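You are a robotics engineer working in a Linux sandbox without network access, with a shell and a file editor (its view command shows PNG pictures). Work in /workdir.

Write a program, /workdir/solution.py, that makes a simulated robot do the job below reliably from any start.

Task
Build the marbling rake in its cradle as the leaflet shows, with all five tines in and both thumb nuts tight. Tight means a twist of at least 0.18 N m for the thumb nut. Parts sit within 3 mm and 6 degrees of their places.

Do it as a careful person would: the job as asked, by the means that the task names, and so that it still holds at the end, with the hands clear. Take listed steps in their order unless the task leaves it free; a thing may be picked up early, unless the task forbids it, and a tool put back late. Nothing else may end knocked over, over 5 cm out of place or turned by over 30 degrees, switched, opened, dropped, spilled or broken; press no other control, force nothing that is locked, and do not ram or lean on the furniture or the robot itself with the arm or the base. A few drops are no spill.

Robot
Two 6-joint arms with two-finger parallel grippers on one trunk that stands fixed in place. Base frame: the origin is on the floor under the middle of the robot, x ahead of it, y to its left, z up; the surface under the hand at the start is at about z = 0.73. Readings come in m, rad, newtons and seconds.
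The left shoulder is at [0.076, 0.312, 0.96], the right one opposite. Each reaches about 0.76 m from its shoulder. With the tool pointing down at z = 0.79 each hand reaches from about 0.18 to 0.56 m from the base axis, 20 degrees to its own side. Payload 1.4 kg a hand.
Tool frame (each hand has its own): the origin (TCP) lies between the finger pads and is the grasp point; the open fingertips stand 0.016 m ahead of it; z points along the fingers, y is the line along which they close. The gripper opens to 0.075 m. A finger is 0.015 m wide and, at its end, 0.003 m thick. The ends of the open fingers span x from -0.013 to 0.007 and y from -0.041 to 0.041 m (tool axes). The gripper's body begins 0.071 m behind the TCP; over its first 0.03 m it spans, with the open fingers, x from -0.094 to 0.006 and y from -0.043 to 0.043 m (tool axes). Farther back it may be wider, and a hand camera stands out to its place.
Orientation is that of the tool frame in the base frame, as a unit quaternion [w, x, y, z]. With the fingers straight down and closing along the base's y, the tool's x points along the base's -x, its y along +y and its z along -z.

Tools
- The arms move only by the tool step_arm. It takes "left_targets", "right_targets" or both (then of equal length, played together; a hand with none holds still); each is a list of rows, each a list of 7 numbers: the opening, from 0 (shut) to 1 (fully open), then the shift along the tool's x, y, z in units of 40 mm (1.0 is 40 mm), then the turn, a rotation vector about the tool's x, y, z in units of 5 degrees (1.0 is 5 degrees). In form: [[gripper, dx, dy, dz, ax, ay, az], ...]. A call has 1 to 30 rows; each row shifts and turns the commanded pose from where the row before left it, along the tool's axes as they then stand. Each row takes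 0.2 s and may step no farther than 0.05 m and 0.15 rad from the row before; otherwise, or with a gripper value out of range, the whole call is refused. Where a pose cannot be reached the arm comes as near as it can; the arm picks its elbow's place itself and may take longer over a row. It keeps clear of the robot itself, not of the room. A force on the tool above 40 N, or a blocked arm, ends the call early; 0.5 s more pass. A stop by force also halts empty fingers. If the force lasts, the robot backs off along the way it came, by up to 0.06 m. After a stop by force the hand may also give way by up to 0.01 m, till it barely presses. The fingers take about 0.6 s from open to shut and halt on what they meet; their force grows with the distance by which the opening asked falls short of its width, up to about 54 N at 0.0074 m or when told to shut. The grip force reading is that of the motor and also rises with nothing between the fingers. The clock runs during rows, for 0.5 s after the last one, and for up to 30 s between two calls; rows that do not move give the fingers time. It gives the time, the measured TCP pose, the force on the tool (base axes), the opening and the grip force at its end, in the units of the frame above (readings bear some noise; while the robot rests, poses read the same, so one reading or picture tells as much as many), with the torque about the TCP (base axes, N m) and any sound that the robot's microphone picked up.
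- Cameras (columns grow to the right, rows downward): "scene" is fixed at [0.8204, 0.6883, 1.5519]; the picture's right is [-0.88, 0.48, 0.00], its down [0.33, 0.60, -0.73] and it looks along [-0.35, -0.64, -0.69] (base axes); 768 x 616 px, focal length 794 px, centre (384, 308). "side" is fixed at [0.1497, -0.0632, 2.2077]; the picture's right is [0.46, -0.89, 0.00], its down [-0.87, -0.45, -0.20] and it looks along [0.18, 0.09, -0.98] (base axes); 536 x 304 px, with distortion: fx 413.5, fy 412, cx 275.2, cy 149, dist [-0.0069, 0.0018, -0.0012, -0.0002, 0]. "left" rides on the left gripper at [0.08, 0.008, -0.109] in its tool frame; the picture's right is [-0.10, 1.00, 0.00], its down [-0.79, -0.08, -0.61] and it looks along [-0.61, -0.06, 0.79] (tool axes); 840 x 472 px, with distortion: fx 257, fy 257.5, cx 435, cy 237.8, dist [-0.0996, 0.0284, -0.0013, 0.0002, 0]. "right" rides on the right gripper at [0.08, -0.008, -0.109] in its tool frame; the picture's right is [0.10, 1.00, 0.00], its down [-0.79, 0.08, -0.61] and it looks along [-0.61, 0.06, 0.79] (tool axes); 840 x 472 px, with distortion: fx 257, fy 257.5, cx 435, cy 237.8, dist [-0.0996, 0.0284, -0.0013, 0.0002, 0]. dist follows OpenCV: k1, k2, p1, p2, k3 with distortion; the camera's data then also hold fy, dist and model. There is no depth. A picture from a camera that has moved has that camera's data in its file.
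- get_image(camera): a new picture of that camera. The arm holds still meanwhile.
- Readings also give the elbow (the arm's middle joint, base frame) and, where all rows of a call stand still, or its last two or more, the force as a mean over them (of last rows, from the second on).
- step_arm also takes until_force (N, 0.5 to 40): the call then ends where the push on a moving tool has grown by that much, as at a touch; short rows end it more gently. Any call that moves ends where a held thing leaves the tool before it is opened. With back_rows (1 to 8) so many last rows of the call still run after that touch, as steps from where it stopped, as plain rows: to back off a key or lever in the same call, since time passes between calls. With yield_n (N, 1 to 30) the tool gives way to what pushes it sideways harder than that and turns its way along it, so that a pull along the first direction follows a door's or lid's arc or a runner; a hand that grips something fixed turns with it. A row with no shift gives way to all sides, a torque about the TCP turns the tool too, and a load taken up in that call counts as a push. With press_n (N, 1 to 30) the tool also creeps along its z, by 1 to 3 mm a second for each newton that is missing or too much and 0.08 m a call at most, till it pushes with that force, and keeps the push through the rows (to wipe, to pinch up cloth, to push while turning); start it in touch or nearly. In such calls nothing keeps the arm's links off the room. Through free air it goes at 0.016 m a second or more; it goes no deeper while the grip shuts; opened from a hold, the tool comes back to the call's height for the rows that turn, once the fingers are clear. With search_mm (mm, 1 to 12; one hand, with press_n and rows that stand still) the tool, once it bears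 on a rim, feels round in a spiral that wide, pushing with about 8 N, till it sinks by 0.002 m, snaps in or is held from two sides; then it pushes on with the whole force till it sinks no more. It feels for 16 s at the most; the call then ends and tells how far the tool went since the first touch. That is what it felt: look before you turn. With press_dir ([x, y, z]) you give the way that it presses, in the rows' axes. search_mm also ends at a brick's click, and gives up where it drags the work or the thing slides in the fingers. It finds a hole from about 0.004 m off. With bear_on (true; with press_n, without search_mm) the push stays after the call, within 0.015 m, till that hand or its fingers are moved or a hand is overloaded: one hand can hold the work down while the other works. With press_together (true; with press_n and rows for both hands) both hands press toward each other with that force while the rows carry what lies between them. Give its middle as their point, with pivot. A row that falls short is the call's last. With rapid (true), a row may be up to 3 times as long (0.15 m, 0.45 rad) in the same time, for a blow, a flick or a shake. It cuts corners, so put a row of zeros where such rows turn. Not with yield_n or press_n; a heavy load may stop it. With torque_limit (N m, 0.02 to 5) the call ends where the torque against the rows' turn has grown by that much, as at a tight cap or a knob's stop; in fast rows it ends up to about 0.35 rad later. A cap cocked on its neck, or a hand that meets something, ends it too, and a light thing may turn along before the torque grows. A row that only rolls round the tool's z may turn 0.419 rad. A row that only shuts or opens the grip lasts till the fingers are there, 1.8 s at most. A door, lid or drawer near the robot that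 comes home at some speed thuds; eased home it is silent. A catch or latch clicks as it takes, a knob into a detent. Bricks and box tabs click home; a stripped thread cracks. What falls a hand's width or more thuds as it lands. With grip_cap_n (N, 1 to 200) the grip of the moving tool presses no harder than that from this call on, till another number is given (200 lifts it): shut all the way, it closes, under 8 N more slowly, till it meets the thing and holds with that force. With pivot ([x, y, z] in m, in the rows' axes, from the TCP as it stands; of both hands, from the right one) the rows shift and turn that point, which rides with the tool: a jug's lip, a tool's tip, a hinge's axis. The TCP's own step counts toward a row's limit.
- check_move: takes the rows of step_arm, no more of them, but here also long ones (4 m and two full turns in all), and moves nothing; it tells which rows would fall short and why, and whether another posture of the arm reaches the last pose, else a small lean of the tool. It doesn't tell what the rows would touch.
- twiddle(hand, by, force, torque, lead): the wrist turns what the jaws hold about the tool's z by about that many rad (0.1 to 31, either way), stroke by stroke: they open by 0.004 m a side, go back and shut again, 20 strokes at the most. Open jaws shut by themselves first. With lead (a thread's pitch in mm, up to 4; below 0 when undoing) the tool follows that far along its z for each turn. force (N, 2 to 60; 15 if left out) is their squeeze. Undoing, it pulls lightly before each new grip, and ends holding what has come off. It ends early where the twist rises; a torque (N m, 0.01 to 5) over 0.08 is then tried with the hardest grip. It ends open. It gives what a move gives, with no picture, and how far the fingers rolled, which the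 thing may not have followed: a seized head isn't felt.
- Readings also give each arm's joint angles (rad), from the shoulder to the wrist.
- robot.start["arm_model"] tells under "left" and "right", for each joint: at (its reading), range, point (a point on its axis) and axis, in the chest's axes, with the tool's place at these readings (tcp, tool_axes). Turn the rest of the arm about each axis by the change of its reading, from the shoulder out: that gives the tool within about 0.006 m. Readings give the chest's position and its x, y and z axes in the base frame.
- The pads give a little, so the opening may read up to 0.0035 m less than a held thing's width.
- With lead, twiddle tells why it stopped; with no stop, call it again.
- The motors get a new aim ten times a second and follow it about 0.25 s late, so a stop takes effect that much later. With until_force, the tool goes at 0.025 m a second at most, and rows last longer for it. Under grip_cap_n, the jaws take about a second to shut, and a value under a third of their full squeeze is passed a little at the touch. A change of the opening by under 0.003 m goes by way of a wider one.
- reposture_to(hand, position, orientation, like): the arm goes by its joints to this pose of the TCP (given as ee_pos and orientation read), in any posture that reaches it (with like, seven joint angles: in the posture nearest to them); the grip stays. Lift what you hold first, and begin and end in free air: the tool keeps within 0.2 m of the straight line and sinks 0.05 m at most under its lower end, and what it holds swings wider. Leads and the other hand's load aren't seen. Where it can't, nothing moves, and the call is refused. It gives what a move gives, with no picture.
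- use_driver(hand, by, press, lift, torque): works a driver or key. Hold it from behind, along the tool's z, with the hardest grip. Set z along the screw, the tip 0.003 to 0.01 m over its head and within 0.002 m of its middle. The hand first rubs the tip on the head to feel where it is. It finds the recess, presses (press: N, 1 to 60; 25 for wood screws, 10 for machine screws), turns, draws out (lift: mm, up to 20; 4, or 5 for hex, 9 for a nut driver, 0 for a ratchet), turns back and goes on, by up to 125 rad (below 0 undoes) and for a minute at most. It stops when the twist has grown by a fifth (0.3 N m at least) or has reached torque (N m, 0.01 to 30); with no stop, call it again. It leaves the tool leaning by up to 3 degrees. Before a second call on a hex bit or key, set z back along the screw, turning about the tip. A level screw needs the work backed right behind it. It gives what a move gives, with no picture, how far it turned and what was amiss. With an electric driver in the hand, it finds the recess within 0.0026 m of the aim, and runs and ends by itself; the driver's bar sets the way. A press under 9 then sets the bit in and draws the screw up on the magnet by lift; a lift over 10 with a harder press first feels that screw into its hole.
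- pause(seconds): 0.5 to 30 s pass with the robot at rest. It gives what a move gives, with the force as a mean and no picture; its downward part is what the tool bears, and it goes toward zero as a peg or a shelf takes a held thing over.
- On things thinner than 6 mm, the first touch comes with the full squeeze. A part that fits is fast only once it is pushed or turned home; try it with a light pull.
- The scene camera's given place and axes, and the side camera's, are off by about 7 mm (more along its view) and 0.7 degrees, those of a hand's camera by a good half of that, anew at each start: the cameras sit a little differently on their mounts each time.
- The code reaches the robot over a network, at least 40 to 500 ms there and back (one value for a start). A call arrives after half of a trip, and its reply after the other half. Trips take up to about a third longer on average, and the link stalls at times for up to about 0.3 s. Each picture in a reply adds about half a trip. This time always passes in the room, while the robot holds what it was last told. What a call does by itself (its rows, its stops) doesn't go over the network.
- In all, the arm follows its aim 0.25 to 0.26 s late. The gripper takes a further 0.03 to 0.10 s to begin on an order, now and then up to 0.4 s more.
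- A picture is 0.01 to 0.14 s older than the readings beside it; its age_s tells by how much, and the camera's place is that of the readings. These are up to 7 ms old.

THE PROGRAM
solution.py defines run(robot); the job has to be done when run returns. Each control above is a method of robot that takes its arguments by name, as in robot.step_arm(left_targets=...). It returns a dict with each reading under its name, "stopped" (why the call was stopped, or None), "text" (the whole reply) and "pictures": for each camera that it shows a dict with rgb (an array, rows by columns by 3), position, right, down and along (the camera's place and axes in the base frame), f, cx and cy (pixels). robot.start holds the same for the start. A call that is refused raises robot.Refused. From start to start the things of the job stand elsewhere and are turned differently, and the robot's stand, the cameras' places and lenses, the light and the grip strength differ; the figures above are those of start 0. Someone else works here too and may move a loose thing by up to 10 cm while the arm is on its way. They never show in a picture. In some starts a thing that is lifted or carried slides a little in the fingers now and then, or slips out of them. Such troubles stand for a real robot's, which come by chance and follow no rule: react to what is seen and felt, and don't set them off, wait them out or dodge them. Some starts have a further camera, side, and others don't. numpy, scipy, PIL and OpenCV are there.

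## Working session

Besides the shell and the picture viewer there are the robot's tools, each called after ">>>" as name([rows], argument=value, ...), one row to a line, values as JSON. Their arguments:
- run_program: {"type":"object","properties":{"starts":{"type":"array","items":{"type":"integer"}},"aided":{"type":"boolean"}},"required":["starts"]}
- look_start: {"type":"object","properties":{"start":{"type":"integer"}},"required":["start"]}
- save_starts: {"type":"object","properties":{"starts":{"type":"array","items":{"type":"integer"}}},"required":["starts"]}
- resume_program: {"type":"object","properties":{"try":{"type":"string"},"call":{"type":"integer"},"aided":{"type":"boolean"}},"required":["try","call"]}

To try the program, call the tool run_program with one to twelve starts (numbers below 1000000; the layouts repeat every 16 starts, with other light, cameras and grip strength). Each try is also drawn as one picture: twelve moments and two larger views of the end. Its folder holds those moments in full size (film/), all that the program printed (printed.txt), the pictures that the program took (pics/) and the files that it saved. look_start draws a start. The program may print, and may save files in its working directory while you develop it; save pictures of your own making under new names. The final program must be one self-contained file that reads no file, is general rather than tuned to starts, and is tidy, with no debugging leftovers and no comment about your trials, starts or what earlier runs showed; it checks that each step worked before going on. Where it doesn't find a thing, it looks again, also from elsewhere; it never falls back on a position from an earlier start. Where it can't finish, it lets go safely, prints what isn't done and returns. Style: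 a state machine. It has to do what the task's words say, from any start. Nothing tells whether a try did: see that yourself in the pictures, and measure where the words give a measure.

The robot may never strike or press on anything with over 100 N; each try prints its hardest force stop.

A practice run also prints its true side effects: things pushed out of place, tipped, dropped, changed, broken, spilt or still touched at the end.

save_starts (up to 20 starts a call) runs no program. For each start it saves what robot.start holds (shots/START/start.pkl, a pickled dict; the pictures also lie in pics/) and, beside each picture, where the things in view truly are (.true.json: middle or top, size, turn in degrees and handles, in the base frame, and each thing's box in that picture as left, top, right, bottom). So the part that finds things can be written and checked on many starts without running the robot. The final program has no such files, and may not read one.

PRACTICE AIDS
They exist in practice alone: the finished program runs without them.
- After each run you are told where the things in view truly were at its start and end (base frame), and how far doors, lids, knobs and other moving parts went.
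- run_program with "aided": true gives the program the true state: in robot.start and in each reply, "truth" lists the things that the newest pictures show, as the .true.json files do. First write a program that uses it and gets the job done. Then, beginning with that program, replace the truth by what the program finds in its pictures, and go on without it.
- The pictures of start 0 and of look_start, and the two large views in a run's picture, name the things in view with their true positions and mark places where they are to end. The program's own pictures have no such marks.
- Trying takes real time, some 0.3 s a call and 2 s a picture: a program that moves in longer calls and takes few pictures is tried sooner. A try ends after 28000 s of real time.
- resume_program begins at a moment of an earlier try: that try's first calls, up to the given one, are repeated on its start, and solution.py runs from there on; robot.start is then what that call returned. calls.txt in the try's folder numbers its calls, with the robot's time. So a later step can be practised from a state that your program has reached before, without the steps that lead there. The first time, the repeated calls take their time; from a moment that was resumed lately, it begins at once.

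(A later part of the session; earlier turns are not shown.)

```bash
cd /workdir && cat src/d_world.py src/e_grips.py
```

```text
# ---------------------------------------------------------------- the workplace

class Part:
    """A tine, the handle bar or a nut; its pose is None while it is not known."""

    def __init__(self, kind, pose=None):
        self.kind, self.shape, self.pose = kind, SHAPES[kind], pose
        self.name = {"handle": "handle bar", "nut": "thumb nut"}.get(kind, kind + " tine")
        self.in_hand, self.width = None, None
        self.stays_reachable, self.tight = False, False
        self.failed_grips = []

    def lost(self, why):
        self.pose, self.stays_reachable, self.tight = None, False, False
        return Setback(f"the {self.name} {why}")


def limits(level, height, angle):
    """Tolerances for the parts of a twist."""
    return np.r_[level, level, height, np.broadcast_to(angle, 3)]


def best_of(bounds, factor):
    """The greatest product of a bound and its costly factor, which is 1 at most, and its index."""
    best = (0.0, None)
    for flat in np.argsort(-bounds, axis=None):
        index = np.unravel_index(flat, bounds.shape)
        if bounds[index] <= 1.03 * best[0]:
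            break
        best = max(best, (bounds[index] * factor(*index), index), key=lambda choice: choice[0])
    return best


def ways_off(tool):
    """Directions in which a hand may come and go: straight up, and more and more along its fingers."""
    return [way / np.linalg.norm(way) for way in (UP, UP - tool[:3, 2], 0.2 * UP - tool[:3, 2])]


class Workplace:
    """What is known of the things on the table, and how the arms get about between them."""

    CALIBRATION_POSES = (((-0.19, 0.24, 0.96), 0, 10), ((-0.13, 0.12, 0.91), -30, 20), ((-0.10, 0.28, 0.90), -50, 5),
                         ((-0.10, 0.10, 0.89), 0, 40), ((-0.20, 0.36, 0.88), 0, 0), ((-0.22, 0.20, 0.88), -20, -10),
                         ((-0.16, 0.30, 0.92), -35, 25), ((-0.24, 0.05, 0.90), 20, -5))

    def __init__(self, robot, jig_in_base, fixed_cameras):
        self.robot, self.fixed_cameras, self.base = robot, fixed_cameras, inverse(jig_in_base)
        self.parts = [Part(kind, flat_pose(x, y, POST_Z)) for kind, x, y in POSTS] + [Part("handle"), Part("nut"), Part("nut")]
        self.rake = np.eye(4)
        self.arms = [Arm(robot, side, jig_in_base) for side in ("left", "right")]
        self.spots = carry(self.base, box((0.29, 0.35), (-0.2, -0.1, 0, 0.1, 0.2), (0,)))[:, :2]
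        self.random = np.random.RandomState(0)

    def lying_parts(self, *ignored):
        return [part for part in self.parts if part.pose is not None and part.in_hand is None and part not in ignored]

    def things(self, *ignored):
        return [(part.shape, part.pose) for part in self.lying_parts(*ignored)]

    def obstacles(self, *ignored):
        return [(JIG, np.eye(4)), (TABLE_AND_LEAFLET, np.eye(4)), (TRUNK, self.base)] + self.things(*ignored)

    def other(self, arm):
        return self.arms[arm is self.arms[0]]

    # ---- looking

    def look(self, arm):
        """A hand's picture, placed against the jig; it also tells how the rake head and a held part lie."""
        view = arm.look(self.things(), self.other(arm).bodies() + self.other(arm).links())
        if arm.held:
            self.measure_held(arm, view)
        if view.placed and np.linalg.norm(view.eye - (0, 0, RAKE_Z)) < 0.25:
            hiding = self.things() + ([(arm.held.shape, arm.held.pose)] if arm.held else [])
            fit = Fit(RAKE, np.eye(4), [view], spread((MM, MM, 0.1 * MM), (0.001, 0.001, 0.005)), (0, 0, RAKE_Z), hiding)
            if fit.refine(3).support > 0.6 and fit.count > 60:
                self.rake = fit.pose
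        return view

    def fixed_views(self):
        """New pictures of the cameras that stand in the room."""
        views = []
        for name, pose in self.fixed_cameras.items():
            views.append(View(self.robot.get_image(camera=name)["pictures"][name]))
            views[-1].pose = pose
            views[-1].blockers = [(TRUNK, self.base)] + [body for arm in self.arms for body in arm.bodies() + arm.links()]
        return views

    def fit(self, part, view, prior, centre=None):
        return Fit(part.shape, part.pose, [view], prior, centre, [(JIG, np.eye(4))] + self.things(part))

    def measure(self, part, view, prior=None):
        """Corrects a lying part's pose by a picture; gives the share of its edges that are there, or None if few are in view."""
        if prior is None:
            in_hole = part.kind in SEAT_YS and tilt_of(part.pose) < 0.2
            prior = spread(0.3 * MM, 0.003) if in_hole else spread((2.5 * MM, 2.5 * MM, 0.7 * MM), (0.012, 0.012, 0.03))
        fit = self.fit(part, view, prior + view.doubt_at(part.pose[:3, 3])).solve(0.7, 2, (4, 3, 2, 1.5))
        part.support, part.count = fit.support, fit.count
        if fit.count < 15:
            return None
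        if fit.support > 0.5:
            part.pose = fit.pose
        return fit.support

    def confirm(self, part, view, prior=None):
        """Like measure, but gives the part up for lost if the picture shows that it is not there."""
        support = self.measure(part, view, prior)
        if support is not None and support < 0.4:
            raise part.lost("is not where it was")

    def measure_held(self, arm, view):
        """Checks how a part lies between the fingers, and seeks it more widely if it seems to have slid."""
        part, tool = arm.held, arm.tool
        part.pose, pinch = tool @ part.in_hand, carry(tool, (0, 0, 0.012))
        fit = self.fit(part, view, spread_in(tool, 0.4 * MM, 0.008), pinch).refine(3)
        slid = self.fit(part, view, spread_in(tool, (3 * MM, 0.6 * MM, 3 * MM), (0.015, 0.1, 0.015)), pinch)
        if fit.support < 0.7 and slid.solve(0.8, 3, (4, 3, 3, 2, 2, 1.5)).support > max(0.55, fit.support + 0.2):
            fit = slid
        part.pose, part.in_hand, part.support = fit.pose, inverse(tool) @ fit.pose, fit.support
        part.slid, part.count = fit is slid, fit.count

    def look_at(self, points, views):
        """Takes a hand's picture from where it adds the most to what the views show of the points."""
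        places = self.random.uniform((-0.32, -0.45, 0.86), (0.14, 0.45, 1.0), (8000, 3))
        spins = Rotation.from_euler("ZYX", self.random.uniform((-2, -0.8, -0.6), (2, 0.5, 0.6), places.shape))
        tools = poses_of(places, spins.as_matrix() @ tool_axes(0, 0))
        eases = np.array([arm.ease(tools) for arm in self.arms])
        tools, owners = tools[eases.max(0) > 0.6], eases.argmax(0)[eases.max(0) > 0.6]
        cameras = tools @ self.arms[0].calibration.mount

        def sighting(eyes, targets):
            sights = targets - eyes[..., None, :]
            distances = np.linalg.norm(sights, axis=-1)
            return sights / distances[..., None], np.minimum(0.2 / distances, 1) * np.minimum(-1.4 * sights[..., 2] / distances, 1)

        def in_frame(targets):
            x, y, z = np.moveaxis((targets - cameras[:, None, :3, 3]) @ cameras[:, :3, :3], 2, 0)
            return (abs(x) < 1.1 * z) * (y > -0.75 * z) * (y < np.where(abs(x) < 0.15 * z, 0.1, -0.2) * z)

        sights, gains = sighting(cameras[:, :3, 3], points)
        gains *= in_frame(points) * np.minimum(in_frame(BOARD_POINTS[::20]).sum(1) / 12 + 0.1, 1)[:, None]
        obstacles = self.obstacles()
        for view in views:
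            sight, worth = sighting(view.eye, points)
            gains *= 1 - view.shows(points, obstacles) * worth * (0.4 + 0.55 * (sights * sight).sum(2).clip(0) ** 6)

        def share_seen(k):
            if clearance(self.arms[owners[k]].bodies_at(tools[k], FULL_OPENING), obstacles, 0.03) < 0.03:
                return 0.0
            hidden = np.any([shape.hides(carry(inverse(pose), points), carry(inverse(pose), cameras[k, :3, 3]), MM)
                             for shape, pose in obstacles], axis=0)
            return gains[k, ~hidden].sum() / gains[k].sum()

        _, index = best_of(gains.sum(1), share_seen)
        if index is None:
            return None
        arm = self.arms[owners[index]]
        self.travel(arm, tools[index])
        if arm.grip < 1:
            arm.set_grip(FULL_OPENING)
        return self.look(arm)

    def find(self, part, views):
        """Finds a loose part in the views, to which it adds pictures from other places as far as needed."""
        search, spots = Search(part.kind, self.things()), []
        for view in views:
            search.add(view)
        for _ in range(16):
            pose, score = search.roughly()
            points = box(*(np.arange(low, high, 0.04) for low, high in FIELD.T), (BOARD_Z + 0.01,))
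            if score > 0.5:
                points, pictures = carry(pose, search.points[::10]) + 3 * MM * UP, search.close_pictures(pose)
                looks = sum(np.linalg.norm(spot - points.mean(0)) < 0.03 for spot in spots)
                near = sum(np.linalg.norm(view.eye - points.mean(0)) < 0.24 for view, _ in pictures)
                if pictures and (near >= 2 or looks):
                    fit = search.exactly(pose, pictures)
                    note('exact', kind=part.kind, score=round(score, 2), at=fit.pose[:3, 3], tilt=round(tilt_of(fit.pose) / DEG), support=round(fit.support, 2), count=fit.count, n=len(pictures), near=near, looks=looks)
                    if fit.support > (0.7 if looks < 2 else 0.58) and len(pictures) + looks > 1:
                        part.pose = fit.pose
                        return
                if looks >= 2:
                    search.rule_out(pose)
                    continue
                spots.append(points.mean(0))
            view = self.look_at(points, views)
            if view:
                views.append(view)
                search.add(view)
        raise Setback(f"a {part.name} is nowhere to be seen")

    def calibrate(self, arm):
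        """Takes pictures from several postures, which place the arm against the jig and its camera on the hand."""
        views = []
        for place, yaw, lean in self.CALIBRATION_POSES:
            self.travel(arm, pose_of(np.multiply(place, (1, arm.sign, 1)), tool_axes(arm.sign * yaw * DEG, lean * DEG)))
            views.append(self.look(arm))
            if sum(view.placed for view in views) >= 4 and arm.mount_camera(views):
                return views
        raise Setback(f"the {arm.side} hand cannot be placed against the jig")

    # ---- moving

    def travel(self, arm, tool):
        """Brings a hand to the pose, with the other one out of the way."""
        self.park(self.other(arm))
        arm.parked = False
        self.fly(arm, tool)

    def fly(self, arm, tool, room=0.012):
        """Goes to the pose through free air, raising the arm on the way as far as needed."""
        joints = arm.posture(tool)
        if joints is None:
            raise Setback(f"the {arm.side} arm cannot reach there")
        obstacles = self.obstacles() + self.other(arm).bodies()

        def gap(here):
            return clearance(arm.bodies_at(arm.calibration.tool(here)), obstacles, room)

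        ends = [(end, gap(end)) for end in (arm.joints, joints)]
        routes = []
        for lift in (0, 0.07, 0.14, 0.24, 0.36, 0.5):
            corners = [arm.joints, *(arm.raised(end, lift) for end, _ in ends if lift), joints]
            way = np.vstack([np.linspace(a, b, int(abs(b - a).max() / 0.025) + 2) for a, b in zip(corners, corners[1:])])
            routes.append((min(gap(here) - min(room, *(free - MM + 0.1 * abs(here - end).max() for end, free in ends))
                               for here in way), corners))
            if routes[-1][0] >= 0:
                break
        spare, corners = max(routes, key=lambda route: route[0])
        if spare < -room / 2:
            raise Setback(f"the {arm.side} arm finds no free way")
        arm.swing(corners[1:])

    def withdraw(self, arm, rise=0.035):
        """Draws the hand up out of a tight place, straight up unless there is more room along its fingers."""
        tool, obstacles = arm.tool, self.obstacles()
        ways = ways_off(tool)[:1 if arm.held and arm.held.kind != "nut" else 3]
        rooms = [min(clearance(arm.bodies_at(shifted(tool, far * way)), obstacles, 3 * MM) for far in (0.012, 0.024, 0.036))
                 for way in ways]
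        way = ways[np.argmax(rooms - MM * np.arange(len(ways)))]
        arm.glide(shifted(tool, rise * way), 0.011)

    def let_go(self, arm, spare):
        """Opens the fingers a little and draws them away from what they held."""
        arm.set_grip(arm.opening + spare)
        if arm.held:
            arm.held.in_hand = arm.held = None
        self.withdraw(arm)

    def align(self, arm, goal, point, tolerance, looks=3, watched=None):
        """Looks and corrects by turns, till a point of the tool is at its goal; the goal may shift with what is seen."""
        for _ in range(looks):
            view = self.look(arm)
            if watched:
                self.confirm(watched, view)
            if not arm.misses(goal(), point, tolerance):
                return
            arm.settle(goal(), point, tolerance)

    def park(self, arm):
        if not arm.parked:
            self.fly(arm, self.base @ pose_of((0.29, arm.sign * 0.40, 0.99), tool_axes(0, 0.1)))
            arm.parked = True

# ---------------------------------------------------------------- choosing grips

PAD = FINGERTIP - (3.5 * MM, 0, 3 * MM)
PAD_END = FINGERTIP - (5.5 * MM, 0, 1.5 * MM)
PAD_EDGE = FINGERTIP - (2 * MM, 0, 3 * MM)
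SPARE_OPENING = 0.012
REGRASP_WORTH = 0.5


def grip_pose(centre, yaw, lean, side=0.0, pad=PAD):
    """The tool's pose that has a spot of the pads on either side of the centre; side tips the closing line."""
    axes = turn(UP * yaw) @ turn([side, 0, 0]) @ tool_axes(0, lean)
    return pose_of(centre - axes @ pad, axes)


def holds(centre, yaw, width, leans, worth=1.0, skews=(0,), sides=(0,), pads=(PAD,)):
    """Rows of (grip, width, whether it serves to fit the part, worth); only square grips of full worth do."""
    for lean, skew, side, pad in itertools.product(range(leans[0], leans[1] + 1, 5), skews, sides, pads):
        share = (1.0 if pad is PAD else 0.7) * (1 - 0.15 * abs(abs(wrapped(lean * DEG, np.pi)) - 30 * DEG))
        share *= np.exp(-(abs(skew) + 1.5 * abs(side)) / 40)
        yield (grip_pose(np.array(centre), (yaw + skew) * DEG, lean * DEG, side * DEG, pad), width,
               worth >= 1 and not skew and not side, worth * share)


class Grips:
    """The ways to hold a kind of part, the turns that leave it alike, and how it can be tipped to lie on a table."""

    def __init__(self, turns, tips, rise, *rows):
        self.turns = np.array([spun(UP * angle) for angle in np.arange(turns) * 2 * np.pi / turns])
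        self.tips, self.rise = np.multiply(tips, DEG), rise
        self.poses, self.widths, self.fitting, self.worth = (np.array(column) for column in zip(*itertools.chain(*rows)))


GRIPS = {
    "round": Grips(24, [(0, -84, 0)], 0.064, holds((0, 0, 0.007), 0, 0.014, (-70, 70), pads=(PAD, PAD_END))),
    "flat": Grips(2, [(0, -84, 0), (84, 0, 0)], 0.064,
                  holds((0, 0, 0.007), 0, 0.016, (-70, 70), pads=(PAD, PAD_END)),
                  holds((0, 0, 0.007), 90, 0.012, (-70, 70), pads=(PAD, PAD_END))),
    "handle": Grips(2, [(0, 0, 0)], 0.035, holds((0, 0, 0.033), 0, 0.064, (-90, 90), 1.2),
                    holds((0, 0, 0.033), 90, 0.014, (-60, 60)),
                    holds((0, 0, 0.035), 0, 0.064, (25, 60), 0.9, (-10, 0, 10), (-10, 0, 10)),
                    *(holds((0, y, 0.038), 90, 0.014, (30, 65), 0.9, (-25, -12, 0, 12, 25), (-10, 0, 10)) for y in (-0.02, 0.02)),
                    *(holds((0, y, 0.007), 90, 0.028, (15, 50), 0.6, (-12, 0, 12)) for y in (-0.08, -0.05, 0.05, 0.08))),
    "nut": Grips(24, [(0, 0, 0), (0, 90, 0), (0, 180, 0)], 0.035, holds((0, 0, 0.011), 0, 0.029, (-180, 175), pads=(PAD, PAD_END)),
                 holds((0, 0, 0.012), 0, 0.029, (0, 50), 1.0, (0,), (-19, -14, -8, 8, 14, 19), (PAD, PAD_EDGE))),
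}
FINGER_CORNERS = np.vstack([np.vstack(FINGERS[s].pieces[::3]) + (0, s * 0.02, 0) for s in (1, -1)])
BODY_CORNERS = np.vstack([PALM.pieces[0], CAMERA_HOUSING.pieces[1]])


def finger_worth(gap):
    return np.clip(gap / (2.5 * MM) - 0.1, 0, 1)


def body_worth(gap):
    return np.clip(gap / (12 * MM) - 0.25, 0, 1)


def table_worth(tools):
    """For an array of poses: how well the hand keeps clear of the table."""
    fingers, body = ((tools[..., 2, :3] @ corners.T).min(-1) + tools[..., 2, 3] - TABLE_Z
                     for corners in (FINGER_CORNERS, BODY_CORNERS))
    return np.minimum(finger_worth(fingers + 1.5 * MM), body_worth(body))


def reach_worth(arm, tools, *moves):
    """For an array of poses: how well the arm takes them, and those that the moves make of them."""
    ease = np.min([arm.ease(move @ tools) for move in (np.eye(4), *moves)], axis=0)
    return np.sqrt(ease.clip(0)) * (table_worth(tools) > 0)


def room_worth(tool, opening, obstacles):
    """How well the hand keeps clear of the obstacles: 1 with room to spare, 0 when it may touch."""
    bodies = hand_bodies(tool, min(opening, FULL_OPENING)) + [(CAMERA_HOUSING, tool)]
    worth = body_worth(clearance(bodies[2:], obstacles, 15 * MM))
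    fingers = [(shape, shifted(pose, 1.5 * MM * UP)) for shape, pose in bodies[:2]]
    return worth and min(worth, finger_worth(clearance(fingers, obstacles, 2.75 * MM)))


def way_in(tool, opening, obstacles):
    """The direction from which the open hand best comes to a pose, and how well it keeps clear on the way."""
    best, there = (0.0, UP), room_worth(tool, opening, obstacles)
    for way in ways_off(tool):
        if best[0] < there:
            worth = min(there, *(room_worth(shifted(tool, far * way), opening, obstacles) for far in (0.012, 0.024, 0.036)))
            best = max(best, (worth, way), key=lambda choice: choice[0])
    return best


def lying(shape, axes, spot):
    """The pose in which a shape with these axes lies on the table, with its middle over a spot."""
    lowest = (np.vstack(shape.pieces) @ axes[2]).min()
    return pose_of((*(spot - axes[:2] @ (shape.low + shape.high) / 2), TABLE_Z - lowest), axes)


class Route:
    """Rates the ways to bring a part to its seat, if need be by laying it down and taking it anew."""

    def __init__(self, place, part, seat):
        self.place, self.part, self.grips = place, part, GRIPS[part.kind]
        self.obstacles, self.seats = place.obstacles(part), seat @ self.grips.turns
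        self.moves = [pose_of(UP * self.grips.rise)]
        self.seat_moves = self.moves + [spun(-UP * angle * DEG, seat[:3, 3]) for angle in (30, 60) if part.kind == "nut"]
        rests = (lying(part.shape, turn(UP * yaw * DEG) @ turn(tip), spot)
                 for spot in place.spots for tip in self.grips.tips for yaw in range(0, 360, 30))
        self.rests = np.array([rest for rest in rests if clearance([(part.shape, rest)], [(JIG, np.eye(4))] + place.things(part), 0.04) >= 0.04])
        tools = np.stack([self.rests, self.rests @ spun(UP * np.pi)])[:, :, None] @ self.grips.poses
        self.at_rests = np.array([reach_worth(arm, tools, *self.moves) for arm in place.arms]) * table_worth(tools)
        self.onward = np.array([[fitting and self.to_seat(arm, pose, width)[0]
                                 for pose, width, fitting in zip(self.grips.poses, self.grips.widths, self.grips.fitting)]
                                for arm in place.arms], float)
        for _ in range(3):
            self.rest_worths = REGRASP_WORTH * (self.at_rests * (self.onward * self.grips.worth)[:, None, None]).max((0, 1, 3))
            self.onward = np.maximum(self.onward, (self.at_rests * self.rest_worths[:, None]).max((1, 2)))

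    def to_seat(self, arm, grip, width):
        """The worth of a grip for fitting the part, and the part's pose in the seat."""
        tools = self.seats @ grip
        sideways = abs(np.array([heading_of(tool) for tool in tools]))
        worth, index = best_of(reach_worth(arm, tools, *self.seat_moves) * (1 - 0.04 * sideways),
                               lambda k: min(room_worth(move @ tools[k], width + 0.006, self.obstacles)
                                             for move in (np.eye(4), *self.seat_moves[1:])))
        return worth, index and self.seats[index]

    def to_rest(self, arm, grip, width):
        """The worth of laying the part down from a grip, and its pose on the table."""
        poses = np.stack([self.rests, self.rests @ spun(UP * np.pi)])
        worth, index = best_of(reach_worth(arm, poses @ grip, *self.moves) * self.rest_worths,
                               lambda *k: room_worth(poses[k] @ grip, width + SPARE_OPENING, self.obstacles))
        return worth, index and poses[index]

    def take(self, obstacles):
        """The worth of the best way to take the part from where it lies, the arm, the grip's number and the tool's pose."""
        arms, grips = self.place.arms, self.grips
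        obstacles = obstacles + [(self.part.shape, self.part.pose)]
        tools = (self.part.pose @ grips.turns)[:, None] @ grips.poses
        bounds = np.array([reach_worth(arm, tools, *self.moves) for arm in arms]) * (self.onward * grips.worth)[:, None]
        bounds *= 1 - 0.04 * abs(np.arctan2(-tools[..., 0, 1], tools[..., 1, 1]))
        for failed in self.part.failed_grips:
            bounds *= np.where(np.linalg.norm(tools[..., :3, :3] - failed[:3, :3], axis=(-2, -1)) < 0.5, 0.5, 1)
        worth, index = best_of(bounds, lambda _, *k: way_in(tools[k], grips.widths[k[1]] + SPARE_OPENING, obstacles)[0])
        return (worth, arms[index[0]], index[2], tools[index[1:]]) if index else (0.0, None, None, None)
```

```bash
cd /workdir && cat src/f_work.py src/g_job.py; cat exp/dev.py exp/resume.py embed.py
```

```text
# ---------------------------------------------------------------- taking, laying down and fitting

BAR_Z = RAKE_Z + HEAD_HEIGHT
SEATS = {"round": [(y, RAKE_Z) for y in SEAT_YS["round"]], "flat": [(y, RAKE_Z) for y in SEAT_YS["flat"]],
         "handle": [(0.0, BAR_Z)], "nut": [(y, STUD_Z - 3.2 * MM) for y in STUD_YS]}
# The points of a part that meet the rake first, how far it then still has to go, and how well it must be aimed.
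LEADS = {"round": ([(0, 0, -TINE_LENGTH)], TINE_LENGTH, limits(0.8 * MM, 1.8 * MM, 0.025)),
         "flat": ([(0, 0, -TINE_LENGTH)], TINE_LENGTH, limits(0.8 * MM, 1.8 * MM, 0.025)),
         "handle": ([(0, y, 0) for y in STUD_YS], STUD_Z - BAR_Z, limits(0.6 * MM, 1.5 * MM, (0.01, 0.025, 0.005))),
         "nut": ([(0, 0, 0)], 3.2 * MM, limits(0.6 * MM, 1.5 * MM, 0.025))}


def seats_for(kind):
    return [flat_pose(0, y, z) for y, z in SEATS[kind]]


def seat_of(place, part):
    """The number of the seat in which a part is, or None; a nut is in its seat anywhere on the thread."""
    if part.pose is None or part.in_hand is not None:
        return None
    pose = inverse(place.rake) @ part.pose
    for number, seat in enumerate(seats_for(part.kind)):
        x, y, z = pose[:3, 3] - seat[:3, 3]
        square = part.kind in ("round", "nut") or abs(wrapped(yaw_of(pose), np.pi)) < 0.1
        low, high = (-0.012, 1.5 * MM) if part.kind == "nut" else (-2.5 * MM, 2.5 * MM)
        if np.hypot(x, y) < 2.5 * MM and low < z < high and tilt_of(pose) < 0.1 and square:
            return number
    return None


def take(place, arm, part, tool, width):
    """Closes the fingers on a part, checks the grip and lifts it."""
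    grip, opening = inverse(part.pose) @ tool, min(width + SPARE_OPENING, FULL_OPENING)
    way = way_in(tool, opening, place.obstacles())[1]

    def goal(far=0.0):
        return shifted(part.pose @ grip, far * way)

    arm.set_grip(opening)
    place.travel(arm, goal(0.036))
    view = place.look(arm)
    for other in place.lying_parts():
        if other is part or other.kind not in SEAT_YS and np.linalg.norm(other.pose[:3, 3] - tool[:3, 3]) < 0.16:
            place.confirm(other, view)
    arm.settle(goal(0.036), FINGERTIP, limits(2.5 * MM, 6 * MM, 0.04))
    arm.glide(goal(0.012), 0.012)
    place.align(arm, lambda: goal(0.012), FINGERTIP, limits(1.6 * MM, 3 * MM, 0.03), 2, part)
    arm.glide(goal(1 * MM), 0.008)
    place.align(arm, goal, FINGERTIP, limits(1.2 * MM, 1.2 * MM, 0.025), 2, part)
    note('at grip', miss=twist_between(goal(), arm.tool, FINGERTIP))
    arm.set_grip(0)
    note('shut', opening=np.array(arm.opening), width=np.array(width))
    if not arm.holds(width):
        arm.set_grip(opening)
        raise part.lost("did not come between the fingers")
    place.measure(part, place.look(arm), spread_in(tool, (1.5 * MM, 3 * MM, 1.5 * MM), 0.03))
    arm.held, part.in_hand, part.width = part, inverse(arm.tool) @ part.pose, arm.opening + 1.4 * MM
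    place.withdraw(arm, GRIPS[part.kind].rise)
    measure_grip(place, arm)


def measure_grip(place, arm):
    """Measures how a part has come to lie in the hand: as it was taken, or turned square by the pads."""
    part, view = arm.held, place.look(arm)
    if part.support < 0.75:
        tool, pinch = arm.tool, carry(arm.tool, PAD)
        closing = part.pose[:3, :3].T @ tool[:3, 1]
        face = closing * (1, 1, 0) if part.kind in ("round", "nut") else np.round(closing) * (1, 1, 0)
        square = spun(np.cross(part.pose[:3, :3] @ face / max(np.linalg.norm(face), 0.1), tool[:3, 1]), pinch) @ part.pose
        fits = [Fit(part.shape, start, [view], spread_in(tool, (2 * MM, 2 * MM, 2 * MM), 0.09), pinch, place.obstacles()[:1] + place.things())
                .solve(0.8, 3, (4, 3, 3, 2, 2, 1.5)) for start in (part.pose, square)]
        fit = max(fits, key=lambda fit: fit.support)
        note('grip', was=part.support, now=[round(f.support, 2) for f in fits], change=twist_between(part.pose, fit.pose))
        if fit.support > part.support + 0.1:
            part.pose, part.in_hand, part.support = fit.pose, inverse(tool) @ fit.pose, fit.support


def lay_down(place, arm, rest):
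    """Sets the held part on the table, to be taken anew."""
    part = arm.held

    def goal(height):
        return shifted(rest, height * UP) @ inverse(part.in_hand)

    place.travel(arm, goal(0.03))
    place.look(arm)
    arm.glide(goal(7 * MM), 0.01)
    place.align(arm, lambda: goal(6 * MM), part.in_hand[:3, 3], limits(5 * MM, 3 * MM, 0.03), 2)
    arm.glide(goal(-4 * MM), 0.004, free=False)
    place.look(arm)
    note('laid', at=twist_between(rest, part.pose))
    place.let_go(arm, SPARE_OPENING)
    part.pose = lying(part.shape, rest[:3, :3], carry(part.pose, (part.shape.low + part.shape.high) / 2)[:2])
    part.stays_reachable, part.failed_grips = True, []
    place.confirm(part, place.look(arm))


def bring_to_seat(place, arm, seat):
    """Feels the held part into its seat: aims it, lets it down, and tries again if it has landed beside it."""
    part = arm.held
    leads, entry, tolerance = LEADS[part.kind]
    ahead = turn(UP * heading_of(seat @ inverse(part.in_hand))) @ (1, 0, 0)

    def goal(height):
        return place.rake @ shifted(seat, (entry + height) * UP - short * MM * ahead) @ inverse(part.in_hand)

    def heights():
        return (carry(part.pose, leads) - carry(place.rake @ seat, leads))[:, 2] - entry

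    def let_down(height, step):
        arm.glide(goal(height), step, carry(part.in_hand, np.mean(leads, axis=0)), free=False)
        place.look(arm)
        note('down', to=np.array(height), off=(carry(part.pose, leads) - carry(place.rake @ seat, leads) - entry * UP).ravel())
        return heights()

    shorts = (0.6, 1.4, 0.0, 2.2, 0.6, -1.0, 1.4, 0.0) if part.kind in SEAT_YS else (0, 0, 0.6, 0, 1.2, -0.6, 0.6, 0)
    short = shorts[0]
    place.travel(arm, goal(0.016))
    place.look(arm)
    for short in shorts:
        if not reach_worth(arm, goal(-entry)) or not room_worth(goal(-entry), part.width + 4 * MM, place.obstacles()):
            raise Setback(f"the {part.name} has slid too far in the fingers")
        point = carry(part.in_hand, np.mean(leads, axis=0))
        arm.glide(goal(4.5 * MM), 0.006, point)
        place.align(arm, lambda: goal(3.3 * MM), point, tolerance, 3 if part.kind in SEAT_YS else 4)
        if let_down(-7 * MM, 0.003).min() < -1.6 * MM:
            if part.kind == "nut":
                return
            if let_down(-0.015, 0.004).max() < -6 * MM:
                let_down(-entry - 2.5 * MM, 0.007)
                return
        arm.glide(shifted(arm.tool, (0.009 - heights().min()) * UP), 0.006, free=False)
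        place.look(arm)
    raise Setback(f"the {part.name} does not go into its place")


# ---------------------------------------------------------------- turning the nuts

PITCH = 1.25 * MM
NUT_OPENING = 0.038
TIGHT_READING = 0.55


def arc(arm, start, axis, angle, drop=0.0, step=0.13):
    """Joint angles that turn the tool from a pose about an upright axis, a little lower by drop."""
    path, near = [], arm.joints
    for share in np.linspace(0, 1, int(abs(angle) / step) + 2)[1:]:
        near = arm.joints_for(displaced(start, np.r_[0, 0, -drop, UP * angle * share], axis), near)
        if near is None:
            raise Setback(f"the {arm.side} arm cannot follow the nut round")
        path.append(near)
    return path


def gap_under(nut):
    return nut.pose[2, 3] - BAR_Z - BAR_THICKNESS


class Spanner:
    """Turns a nut on its stud with a leaning hand, which swings about the stud stroke by stroke."""

    def __init__(self, place, nut):
        self.place, self.nut = place, nut
        headings, plans = np.arange(130, -131, -10) * DEG, []
        obstacles = place.obstacles(nut)
        for lean in np.arange(20, 51, 5) * DEG:
            tools = np.array([grip_pose(np.r_[nut.pose[:2, 3], BAR_Z + 0.020], heading, lean) for heading in headings])
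            room = np.array([room_worth(tool, NUT_OPENING, obstacles) > 0.6 for tool in tools])
            for arm in place.arms:
                good = room & (reach_worth(arm, tools, pose_of(0.035 * UP)) > 0.6)
                for first in range(len(headings)):
                    count = np.argmin(np.r_[good[first:first + 14], False])
                    middle = headings[first] - 5 * DEG * (count - 1)
                    plans.append((count - abs(lean - 30 * DEG) * 8 - abs(middle) * 0.5, count, arm, lean, headings[first]))
        _, count, self.arm, self.lean, self.heading = max(plans, key=lambda plan: plan[0])
        self.sweep = (count - 3) * 10 * DEG
        note('spanner', side=self.arm.side, lean=self.lean / DEG, heading=self.heading / DEG, sweep=self.sweep / DEG)
        if count < 6:
            raise Setback("no hand has room to turn a thumb nut")

    def home(self):
        return grip_pose(carry(self.nut.pose, (0, 0, 0.0115)), self.heading, self.lean)

    def check(self):
        """Measures how far down the nut has come."""
        self.place.confirm(self.nut, self.place.look(self.arm), spread((0.3 * MM, 0.3 * MM, 0.8 * MM), 0.003))
        if seat_of(self.place, self.nut) is None:
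            raise self.nut.lost("is not on its stud")

    def come(self):
        self.arm.set_grip(NUT_OPENING)
        self.place.travel(self.arm, shifted(self.home(), 0.025 * UP))
        self.check()
        self.arm.settle(shifted(self.home(), 0.025 * UP), FINGERTIP, limits(1.8 * MM, 4 * MM, 0.03), 2)
        self.arm.glide(self.home(), 0.008)
        self.check()

    def stroke(self, angle, gently):
        """Grips the nut, turns it clockwise by up to the angle and opens again; notes if it has become tight."""
        arm, nut, axis = self.arm, self.nut, self.nut.pose[:3, 3]
        arm.settle(self.home(), FINGERTIP, limits(1.5 * MM, 1.5 * MM, 0.03), 2)
        arm.set_grip(0)
        if not arm.holds(2 * NUT_RADIUS):
            raise nut.lost("did not come between the fingers")
        start = arm.tool
        try:
            arm.play(arm.aims_along(arc(arm, start, axis, -angle, 2 * MM, 0.07 if gently else 0.13)), torque_limit=0.25)
        except Interrupted:
            if "torque" not in arm.reply["stopped"]:
                raise
            nut.tight = self.cinch(axis)
        nut.pose = shifted(nut.pose, PITCH * twist_between(start, arm.tool)[5] / (2 * np.pi) * UP)
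        note('stroke', turned=round(twist_between(start, arm.tool)[5] / DEG), gap=np.array(gap_under(nut)), T=arm.reply[arm.side + '_torque'], truth=truth_of(self.place.robot, 'thumb nut'))
        arm.set_grip(NUT_OPENING)

    def cinch(self, axis):
        """Turns on in small steps; tells whether the twist has risen to that of a tight nut."""
        arm, start = self.arm, self.arm.tool
        for angle in np.arange(3, 22, 2.5) * DEG:
            arm.play(arm.aims_along(arc(arm, start, axis, -angle, MM)[-1:] * 2))
            note('cinch', angle=round(angle / DEG, 1), turned=round(twist_between(start, arm.tool)[5] / DEG, 1), T=arm.reply[arm.side + '_torque'])
            if arm.reply[arm.side + "_torque"][2] > TIGHT_READING:
                return True
        return False

    def swing_back(self):
        back = twist_between(self.arm.tool, self.home())[5]
        axis = self.nut.pose[:3, 3]
        self.arm.follow(arc(self.arm, spun(-back * UP, axis) @ self.home(), axis, back))

    def run_down(self, gap=None):
        """Turns the nut till it is tight, or only till this gap is left under it."""
        self.come()
        for count in range(int(14 * 2 * np.pi / self.sweep)):
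            angle = self.sweep if gap is None else min(self.sweep, (gap_under(self.nut) - gap) / PITCH * 2 * np.pi)
            if angle < 0.4:
                break
            self.stroke(angle, gap is None and gap_under(self.nut) < MM)
            if self.nut.tight:
                break
            self.swing_back()
            if count % 4 == 3 or gap_under(self.nut) < 1.5 * MM:
                self.check()
        else:
            raise Setback("a thumb nut turns without end")
        self.place.withdraw(self.arm, 0.025)
        self.check()


# ---------------------------------------------------------------- the state machine

class State(enum.Enum):
    FIND_JIG = enum.auto()
    CALIBRATE = enum.auto()
    SEEK = enum.auto()
    CHOOSE = enum.auto()
    TAKE = enum.auto()
    CARRY = enum.auto()
    LAY_DOWN = enum.auto()
    FIT = enum.auto()
    SCREW = enum.auto()
    INSPECT = enum.auto()
    RECOVER = enum.auto()
    FINISH = enum.auto()
    DONE = enum.auto()


class Job:
    """Each state is a method that does one step, checks it and names the next state."""

    ORDER = ("round", "flat", "handle", "nut")
    MOST_SETBACKS, MOST_STEPS = 20, 250
    FIRST_NUT_GAP = 0.6 * MM

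    def __init__(self, robot):
        self.robot, self.place = robot, None
        self.views, self.setbacks = [], 0
        self.part = self.arm = self.route = self.grip = self.target = None
        self.to_table = False

    def run(self, state=State.FIND_JIG):
        steps = 0
        while state is not State.DONE:
            steps += 1
            if steps == self.MOST_STEPS:
                state = State.FINISH
            note('STATE', state=state.name, part=self.part and self.part.name)
            try:
                state = getattr(self, state.name.lower())()
            except (Setback, self.robot.Refused) as setback:
                print(f"Setback: {setback}")
                self.setbacks += 1
                given_up = self.setbacks >= self.MOST_SETBACKS or state in (State.FIND_JIG, State.CALIBRATE)
                state = State.FINISH if given_up else State.RECOVER

    def parts_of(self, kind):
        return [part for part in self.place.parts if part.kind == kind]

    def find_jig(self):
        """Finds the jig with the cameras in the room or, failing that, with those on the hands."""
        pictures = self.robot.start["pictures"]
        for names, slack in ((("scene", "side"), 0.015), (("scene", "side"), 0.03), (("left", "right"), 0.06)):
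            views = {name: View(pictures[name] if slack < 0.02 else self.robot.get_image(camera=name)["pictures"][name])
                     for name in names if name in pictures}
            jigs = {name: jig for name, view in views.items() if (jig := find_jig(view, slack)) is not None}
            if jigs:
                x, y, yaw = np.mean([np.r_[carry(jig, (0, 0, 0.77))[:2], yaw_of(jig)] for jig in jigs.values()], axis=0)
                cameras = {name: inverse(jig) @ views[name].pose for name, jig in jigs.items() if name in ("scene", "side")}
                self.place = Workplace(self.robot, flat_pose(x, y, 0, yaw), cameras)
                return State.CALIBRATE
        raise Setback("the cradle is nowhere to be seen")

    def calibrate(self):
        self.views = self.place.fixed_views()
        for arm in self.place.arms:
            self.views += self.place.calibrate(arm)
        return State.SEEK

    def seek(self):
        """Finds every part whose place is not known."""
        missing = [part for part in self.place.parts if part.pose is None]
        if missing and not self.views:
            for arm in self.place.arms:
                self.place.park(arm)
            self.views = self.place.fixed_views()
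        for part in missing:
            self.place.find(part, self.views)
        self.views = []
        return State.CHOOSE

    def open_steps(self):
        """(part, seat) for the parts of the leaflet's first step that is not done; a step that is built over counts as done."""
        taken = {kind: [seat_of(self.place, part) for part in self.parts_of(kind)] for kind in self.ORDER}
        for number, kind in enumerate(self.ORDER):
            covered = any(seat is not None for later in self.ORDER[max(number + 1, 2):] for seat in taken[later])
            if None in taken[kind] and not covered:
                parts = [part for part, seat in zip(self.parts_of(kind), taken[kind]) if seat is None]
                seats = [seat for number, seat in enumerate(seats_for(kind)) if number not in taken[kind]]
                return list(zip(sorted(parts, key=lambda part: -part.pose[1, 3]), seats))
        return []

    def nut_to_move(self):
        """The route and grip for a nut that is better moved now than once the rake is built up, or None."""
        place = self.place
        built = [(SHAPES[kind], seat) for kind in self.ORDER[:3] for seat in seats_for(kind)]
        for nut in self.parts_of("nut"):
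            if not nut.stays_reachable and seat_of(place, nut) is None:
                route = Route(place, nut, seats_for("nut")[int(nut.pose[1, 3] < 0)])
                later = route.take(place.obstacles(*place.parts) + built)[0]
                nut.stays_reachable = later > 0.3
                if not nut.stays_reachable and (grip := route.take(place.obstacles(nut)))[0] > 1.3 * later:
                    note('move early', later=later, now=grip[0])
                    return route, grip
        return None

    def choose(self):
        """Picks the next part and the grip for it, in the leaflet's order."""
        steps = self.open_steps()
        if not steps:
            return State.INSPECT if all(nut.tight for nut in self.parts_of("nut")) else State.SCREW
        choice = steps[0][0].kind != "nut" and self.nut_to_move()
        self.to_table = bool(choice)
        for part, seat in steps:
            if not choice or not self.to_table and choice[1][0] < 0.5:
                route = Route(self.place, part, seat)
                grip = route.take(self.place.obstacles(part))
                if not choice or grip[0] > choice[1][0]:
                    choice = route, grip
        self.route, (worth, self.arm, *self.grip) = choice
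        self.part = self.route.part
        if not worth:
            raise self.part.lost("lies where no hand can take it")
        note('plan', part=self.part.name, worth=round(worth, 2), arm=self.arm.side, g=self.grip[0], heading=round(heading_of(self.grip[1]) / DEG), lean=round(np.arccos(-self.grip[1][2, 2]) / DEG), side=round(np.arcsin(self.grip[1][2, 1]) / DEG), fitting=self.route.grips.fitting[self.grip[0]])
        return State.TAKE

    def take(self):
        number, tool = self.grip
        self.to_table |= not self.route.grips.fitting[number]
        self.part.failed_grips.append(tool)
        take(self.place, self.arm, self.part, tool, self.route.grips.widths[number])
        return State.CARRY

    def carry(self):
        """Decides from how the part lies in the hand whether it can go to its seat or has to be taken anew."""
        grip, width = inverse(self.part.in_hand), self.part.width
        worth, self.target = (0.0, None) if self.to_table else self.route.to_seat(self.arm, grip, width)
        rest_worth, rest = self.route.to_rest(self.arm, grip, width)
        note('carry', seat=round(worth, 2), rest=round(rest_worth, 2))
        if worth > 0.6 * rest_worth:
            return State.FIT
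        if not rest_worth:
            raise Setback(f"the {self.part.name} can be neither fitted nor laid down as it is held")
        self.target = rest
        return State.LAY_DOWN

    def lay_down(self):
        lay_down(self.place, self.arm, self.target)
        return State.CHOOSE

    def fit(self):
        place, arm, part = self.place, self.arm, self.part
        bring_to_seat(place, arm, self.target)
        if part.kind == "nut":
            arm.follow(arc(arm, arm.tool, part.pose[:3, 3], -60 * DEG, 4 * MM), free=False)
        place.let_go(arm, 6.5 * MM if part.kind in SEAT_YS else 0.011)
        part.pose = place.rake @ self.target
        view = place.look(arm)
        place.confirm(part, view, spread((0.4 * MM, 0.4 * MM, 1.5 * MM), (0.015, 0.015, 0.004) if part.kind == "handle" else 0.004))
        note('fitted', off=twist_between(place.rake @ self.target, part.pose), support=part.support, count=part.count)
        if seat_of(place, part) is None:
            raise part.lost("has not gone home")
        return State.CHOOSE

    def screw(self):
        """One nut alone would lever the bar off the tines, so the first stops just short of it till the other is down."""
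        nuts = sorted((nut for nut in self.parts_of("nut") if not nut.tight), key=gap_under)
        self.part = nuts[-1]
        both_high = len(nuts) == 2 and gap_under(nuts[0]) > self.FIRST_NUT_GAP + 0.6 * MM
        Spanner(self.place, self.part).run_down(self.FIRST_NUT_GAP if both_high else None)
        return State.CHOOSE

    def inspect(self):
        return State.FINISH

    def recover(self):
        """Frees the hands; a part that is still held is tried again, and one that is gone is sought."""
        place = self.place
        for arm in place.arms:
            if arm.held:
                arm.set_grip(0)
                if arm.holds(arm.held.width):
                    place.withdraw(arm, 0.03)
                    place.look(arm)
                    return State.CARRY
                arm.held.lost("has slipped out")
                arm.held.in_hand = arm.held = None
            if not arm.parked:
                place.let_go(arm, 0.008 if arm.grip == 0 else 0)
        return State.SEEK

    def finish(self):
        for arm in self.place.arms:
            self.place.park(arm)
        return State.DONE


def run(robot):
    Job(robot).run()

# ---- dev only
import pickle, traceback, sys, time as _time
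np.set_printoptions(suppress=True, linewidth=250, precision=2)
LOG = {'views': [], 'states': []}
CALLS = []
def keep(tag, view, arm=None, **more):
    ok, enc = cv2.imencode('.png', view.rgb[..., ::-1])
    d = dict(tag=tag, png=enc.tobytes(), pose=view.pose.copy(), focal=view.focal, centre=view.centre, lens=view.lens, doubt=view.doubt,
             support=getattr(view, 'support', 0), placed=view.placed, call=len(CALLS), **more)
    if arm is not None:
        d.update(side=arm.side, tool=arm.tool, opening=arm.opening, joints=arm.joints.copy(), aim=arm.aim.copy(),
                 state=arm.calibration.state.copy(), mount=arm.calibration.mount.copy(),
                 held=None if arm.held is None else (arm.held.kind, arm.held.in_hand.copy()))
    LOG['views'].append(d)
    return len(LOG['views']) - 1
def save():
    pickle.dump(LOG, open('log.pkl', 'wb'))
def mm(x): return np.round(np.asarray(x) * 1000, 1)
def note(tag, **kw):
    if tag == 'STATE':
        snapshot(sys._getframe(1).f_locals['self'], kw['state'])
        print('==', kw['state'], kw['part'], 'c%d' % len(CALLS), 't%.0f' % (_time.time() - T0)); return
    print('  ', tag, *[f'{k}={mm(v)}' if isinstance(v, np.ndarray) else f'{k}={v}' for k, v in kw.items()])
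def truth_of(robot, name):
    return [(t['centre'], t['yaw'], t['tilt']) for t in getattr(robot, 'truth', []) if t['name'] == name]
def snapshot(job, state):
    W = job.place
    if W is None or state not in ('CHOOSE', 'SCREW', 'INSPECT', 'RECOVER', 'SEEK'): return
    import copy
    skip = ('chain', 'calibration', 'held', 'robot', 'first_view', 'reply')
    LOG['states'].append(copy.deepcopy(dict(state=state, calls=len(CALLS), rake=W.rake, base=W.base, cameras=W.fixed_cameras,
        arms=[dict({k: v for k, v in a.__dict__.items() if k not in skip}, reply={k: v for k, v in a.reply.items() if k not in ('pictures', 'truth', 'text')}) for a in W.arms],
        chains=[a.chain.__dict__ for a in W.arms], cals=[{k: v for k, v in a.calibration.__dict__.items() if k != 'chain'} for a in W.arms],
        parts=[{k: v for k, v in p.__dict__.items() if k != 'shape'} for p in W.parts])))
_look = Workplace.look
def _look2(self, arm):
    before = arm.tool
    h = None if arm.held is None else arm.held.in_hand.copy()
    v = _look(self, arm)
    k = keep(sys._getframe(1).f_code.co_name, v, arm, parts=[(p.kind, None if p.pose is None else p.pose.copy()) for p in self.parts])
    v.number = k
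    extra = '' if arm.held is None else 'held %.2f/%d %s %s' % (arm.held.support, arm.held.count, 'SLID' if arm.held.slid else '', mm(twist_between(h, arm.held.in_hand)))
    print(k, arm.side[0], sys._getframe(1).f_code.co_name, 'c%d' % len(CALLS), '%.2f' % v.support, '' if v.placed else 'UNPLACED', mm(twist_between(before, arm.tool, FINGERTIP)[:3]), extra)
    return v
Workplace.look = _look2
_fixed = Workplace.fixed_views
def _fixed2(self):
    vs = _fixed(self)
    for v in vs: keep('fixed', v, parts=[(p.kind, None if p.pose is None else p.pose.copy()) for p in self.parts])
    return vs
Workplace.fixed_views = _fixed2
_measure = Workplace.measure
def _measure2(self, part, view, prior=None):
    before = part.pose.copy()
    r = _measure(self, part, view, prior)
    print('     measure', part.kind, '%.2f/%d' % (part.support, part.count), mm(twist_between(before, part.pose)), 'z', mm(part.pose[2, 3]))
    return r
Workplace.measure = _measure2
class Spy:
    def __init__(self, robot):
        self._r = robot; self.start = robot.start; self.Refused = robot.Refused
    def __getattr__(self, name):
        if name == 'truth': raise AttributeError
        f = getattr(self._r, name)
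        def g(**kw):
            r = f(**kw)
            CALLS.append(name)
            if r.get('stopped'): print('   STOP', name, r['stopped'])
            for key in r:
                if 'sound' in key and r[key]: print('   SOUND', r[key])
            if 'truth' in r and r['truth']: self.truth = r['truth']
            return r
        return g
def main(robot):
    Job(robot).run()
def run(robot):
    global T0
    T0 = _time.time()
    out = sys.stdout
    sys.stdout = open('dev.txt', 'w', buffering=1)
    err = ''
    try:
        main(Spy(robot))
    except Exception:
        err = traceback.format_exc()
        print(err)
    sys.stdout.close(); sys.stdout = out
    save()
    print(''.join(l[:150] for l in open('dev.txt') if l.startswith('Setback') or 'SOUND' in l)[-500:], err[-300:], 'calls', len(CALLS), 'time %.0f' % (_time.time() - T0))

import base64, zlib
def restore(robot):
    best = None
    for name, blob in CHECKPOINTS.items():
        d = pickle.loads(zlib.decompress(base64.b64decode(blob)))
        miss = sum(abs(np.array(a['reply'][a['side'] + '_joint angles']) - robot.start[a['side'] + '_joint angles']).sum() for a in d['arms'])
        if best is None or miss < best[0]: best = (miss, name, d)
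    miss, name, d = best
    print('restored', name, miss)
    W = Workplace.__new__(Workplace)
    W.robot, W.rake, W.arms, W.fixed_cameras, W.base = robot, d['rake'], [], d['cameras'], d['base']
    W.spots = carry(W.base, box((0.29, 0.35), (-0.2, -0.1, 0, 0.1, 0.2), (0,)))[:, :2]
    W.random = np.random.RandomState(1)
    W.parts = []
    for p in d['parts']:
        W.parts.append(Part(p['kind'])); W.parts[-1].__dict__.update(p)
    held = [p for p in W.parts if p.in_hand is not None]
    for a, c, k in zip(d['arms'], d['chains'], d['cals']):
        arm = Arm.__new__(Arm); arm.__dict__.update(a); arm.robot = robot; arm.held = held[0] if held and not arm.parked else None
        arm.chain = Chain.__new__(Chain); arm.chain.__dict__.update(c)
        arm.calibration = Calibration.__new__(Calibration); arm.calibration.__dict__.update(k); arm.calibration.chain = arm.chain
        W.arms.append(arm)
    CALLS.extend(['x'] * d['calls'])
    job = Job(robot); job.place = W
    return job, State[d['state']]
def main(robot):
    job, state = restore(robot)
    job.run(state)
import sys,base64,zlib,pickle
d={}
for a in sys.argv[1:]:
    run,call=a.split(':')
    S=[s for s in pickle.load(open(f'runs/{run}/log.pkl','rb'))['states'] if s['calls']==int(call)]
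    d[a]=base64.b64encode(zlib.compress(pickle.dumps(S[-1]))).decode(); print(a,S[-1]['state'])
open('exp/ckpt.py','w').write('\nCHECKPOINTS = '+repr(d)+'\n')
```

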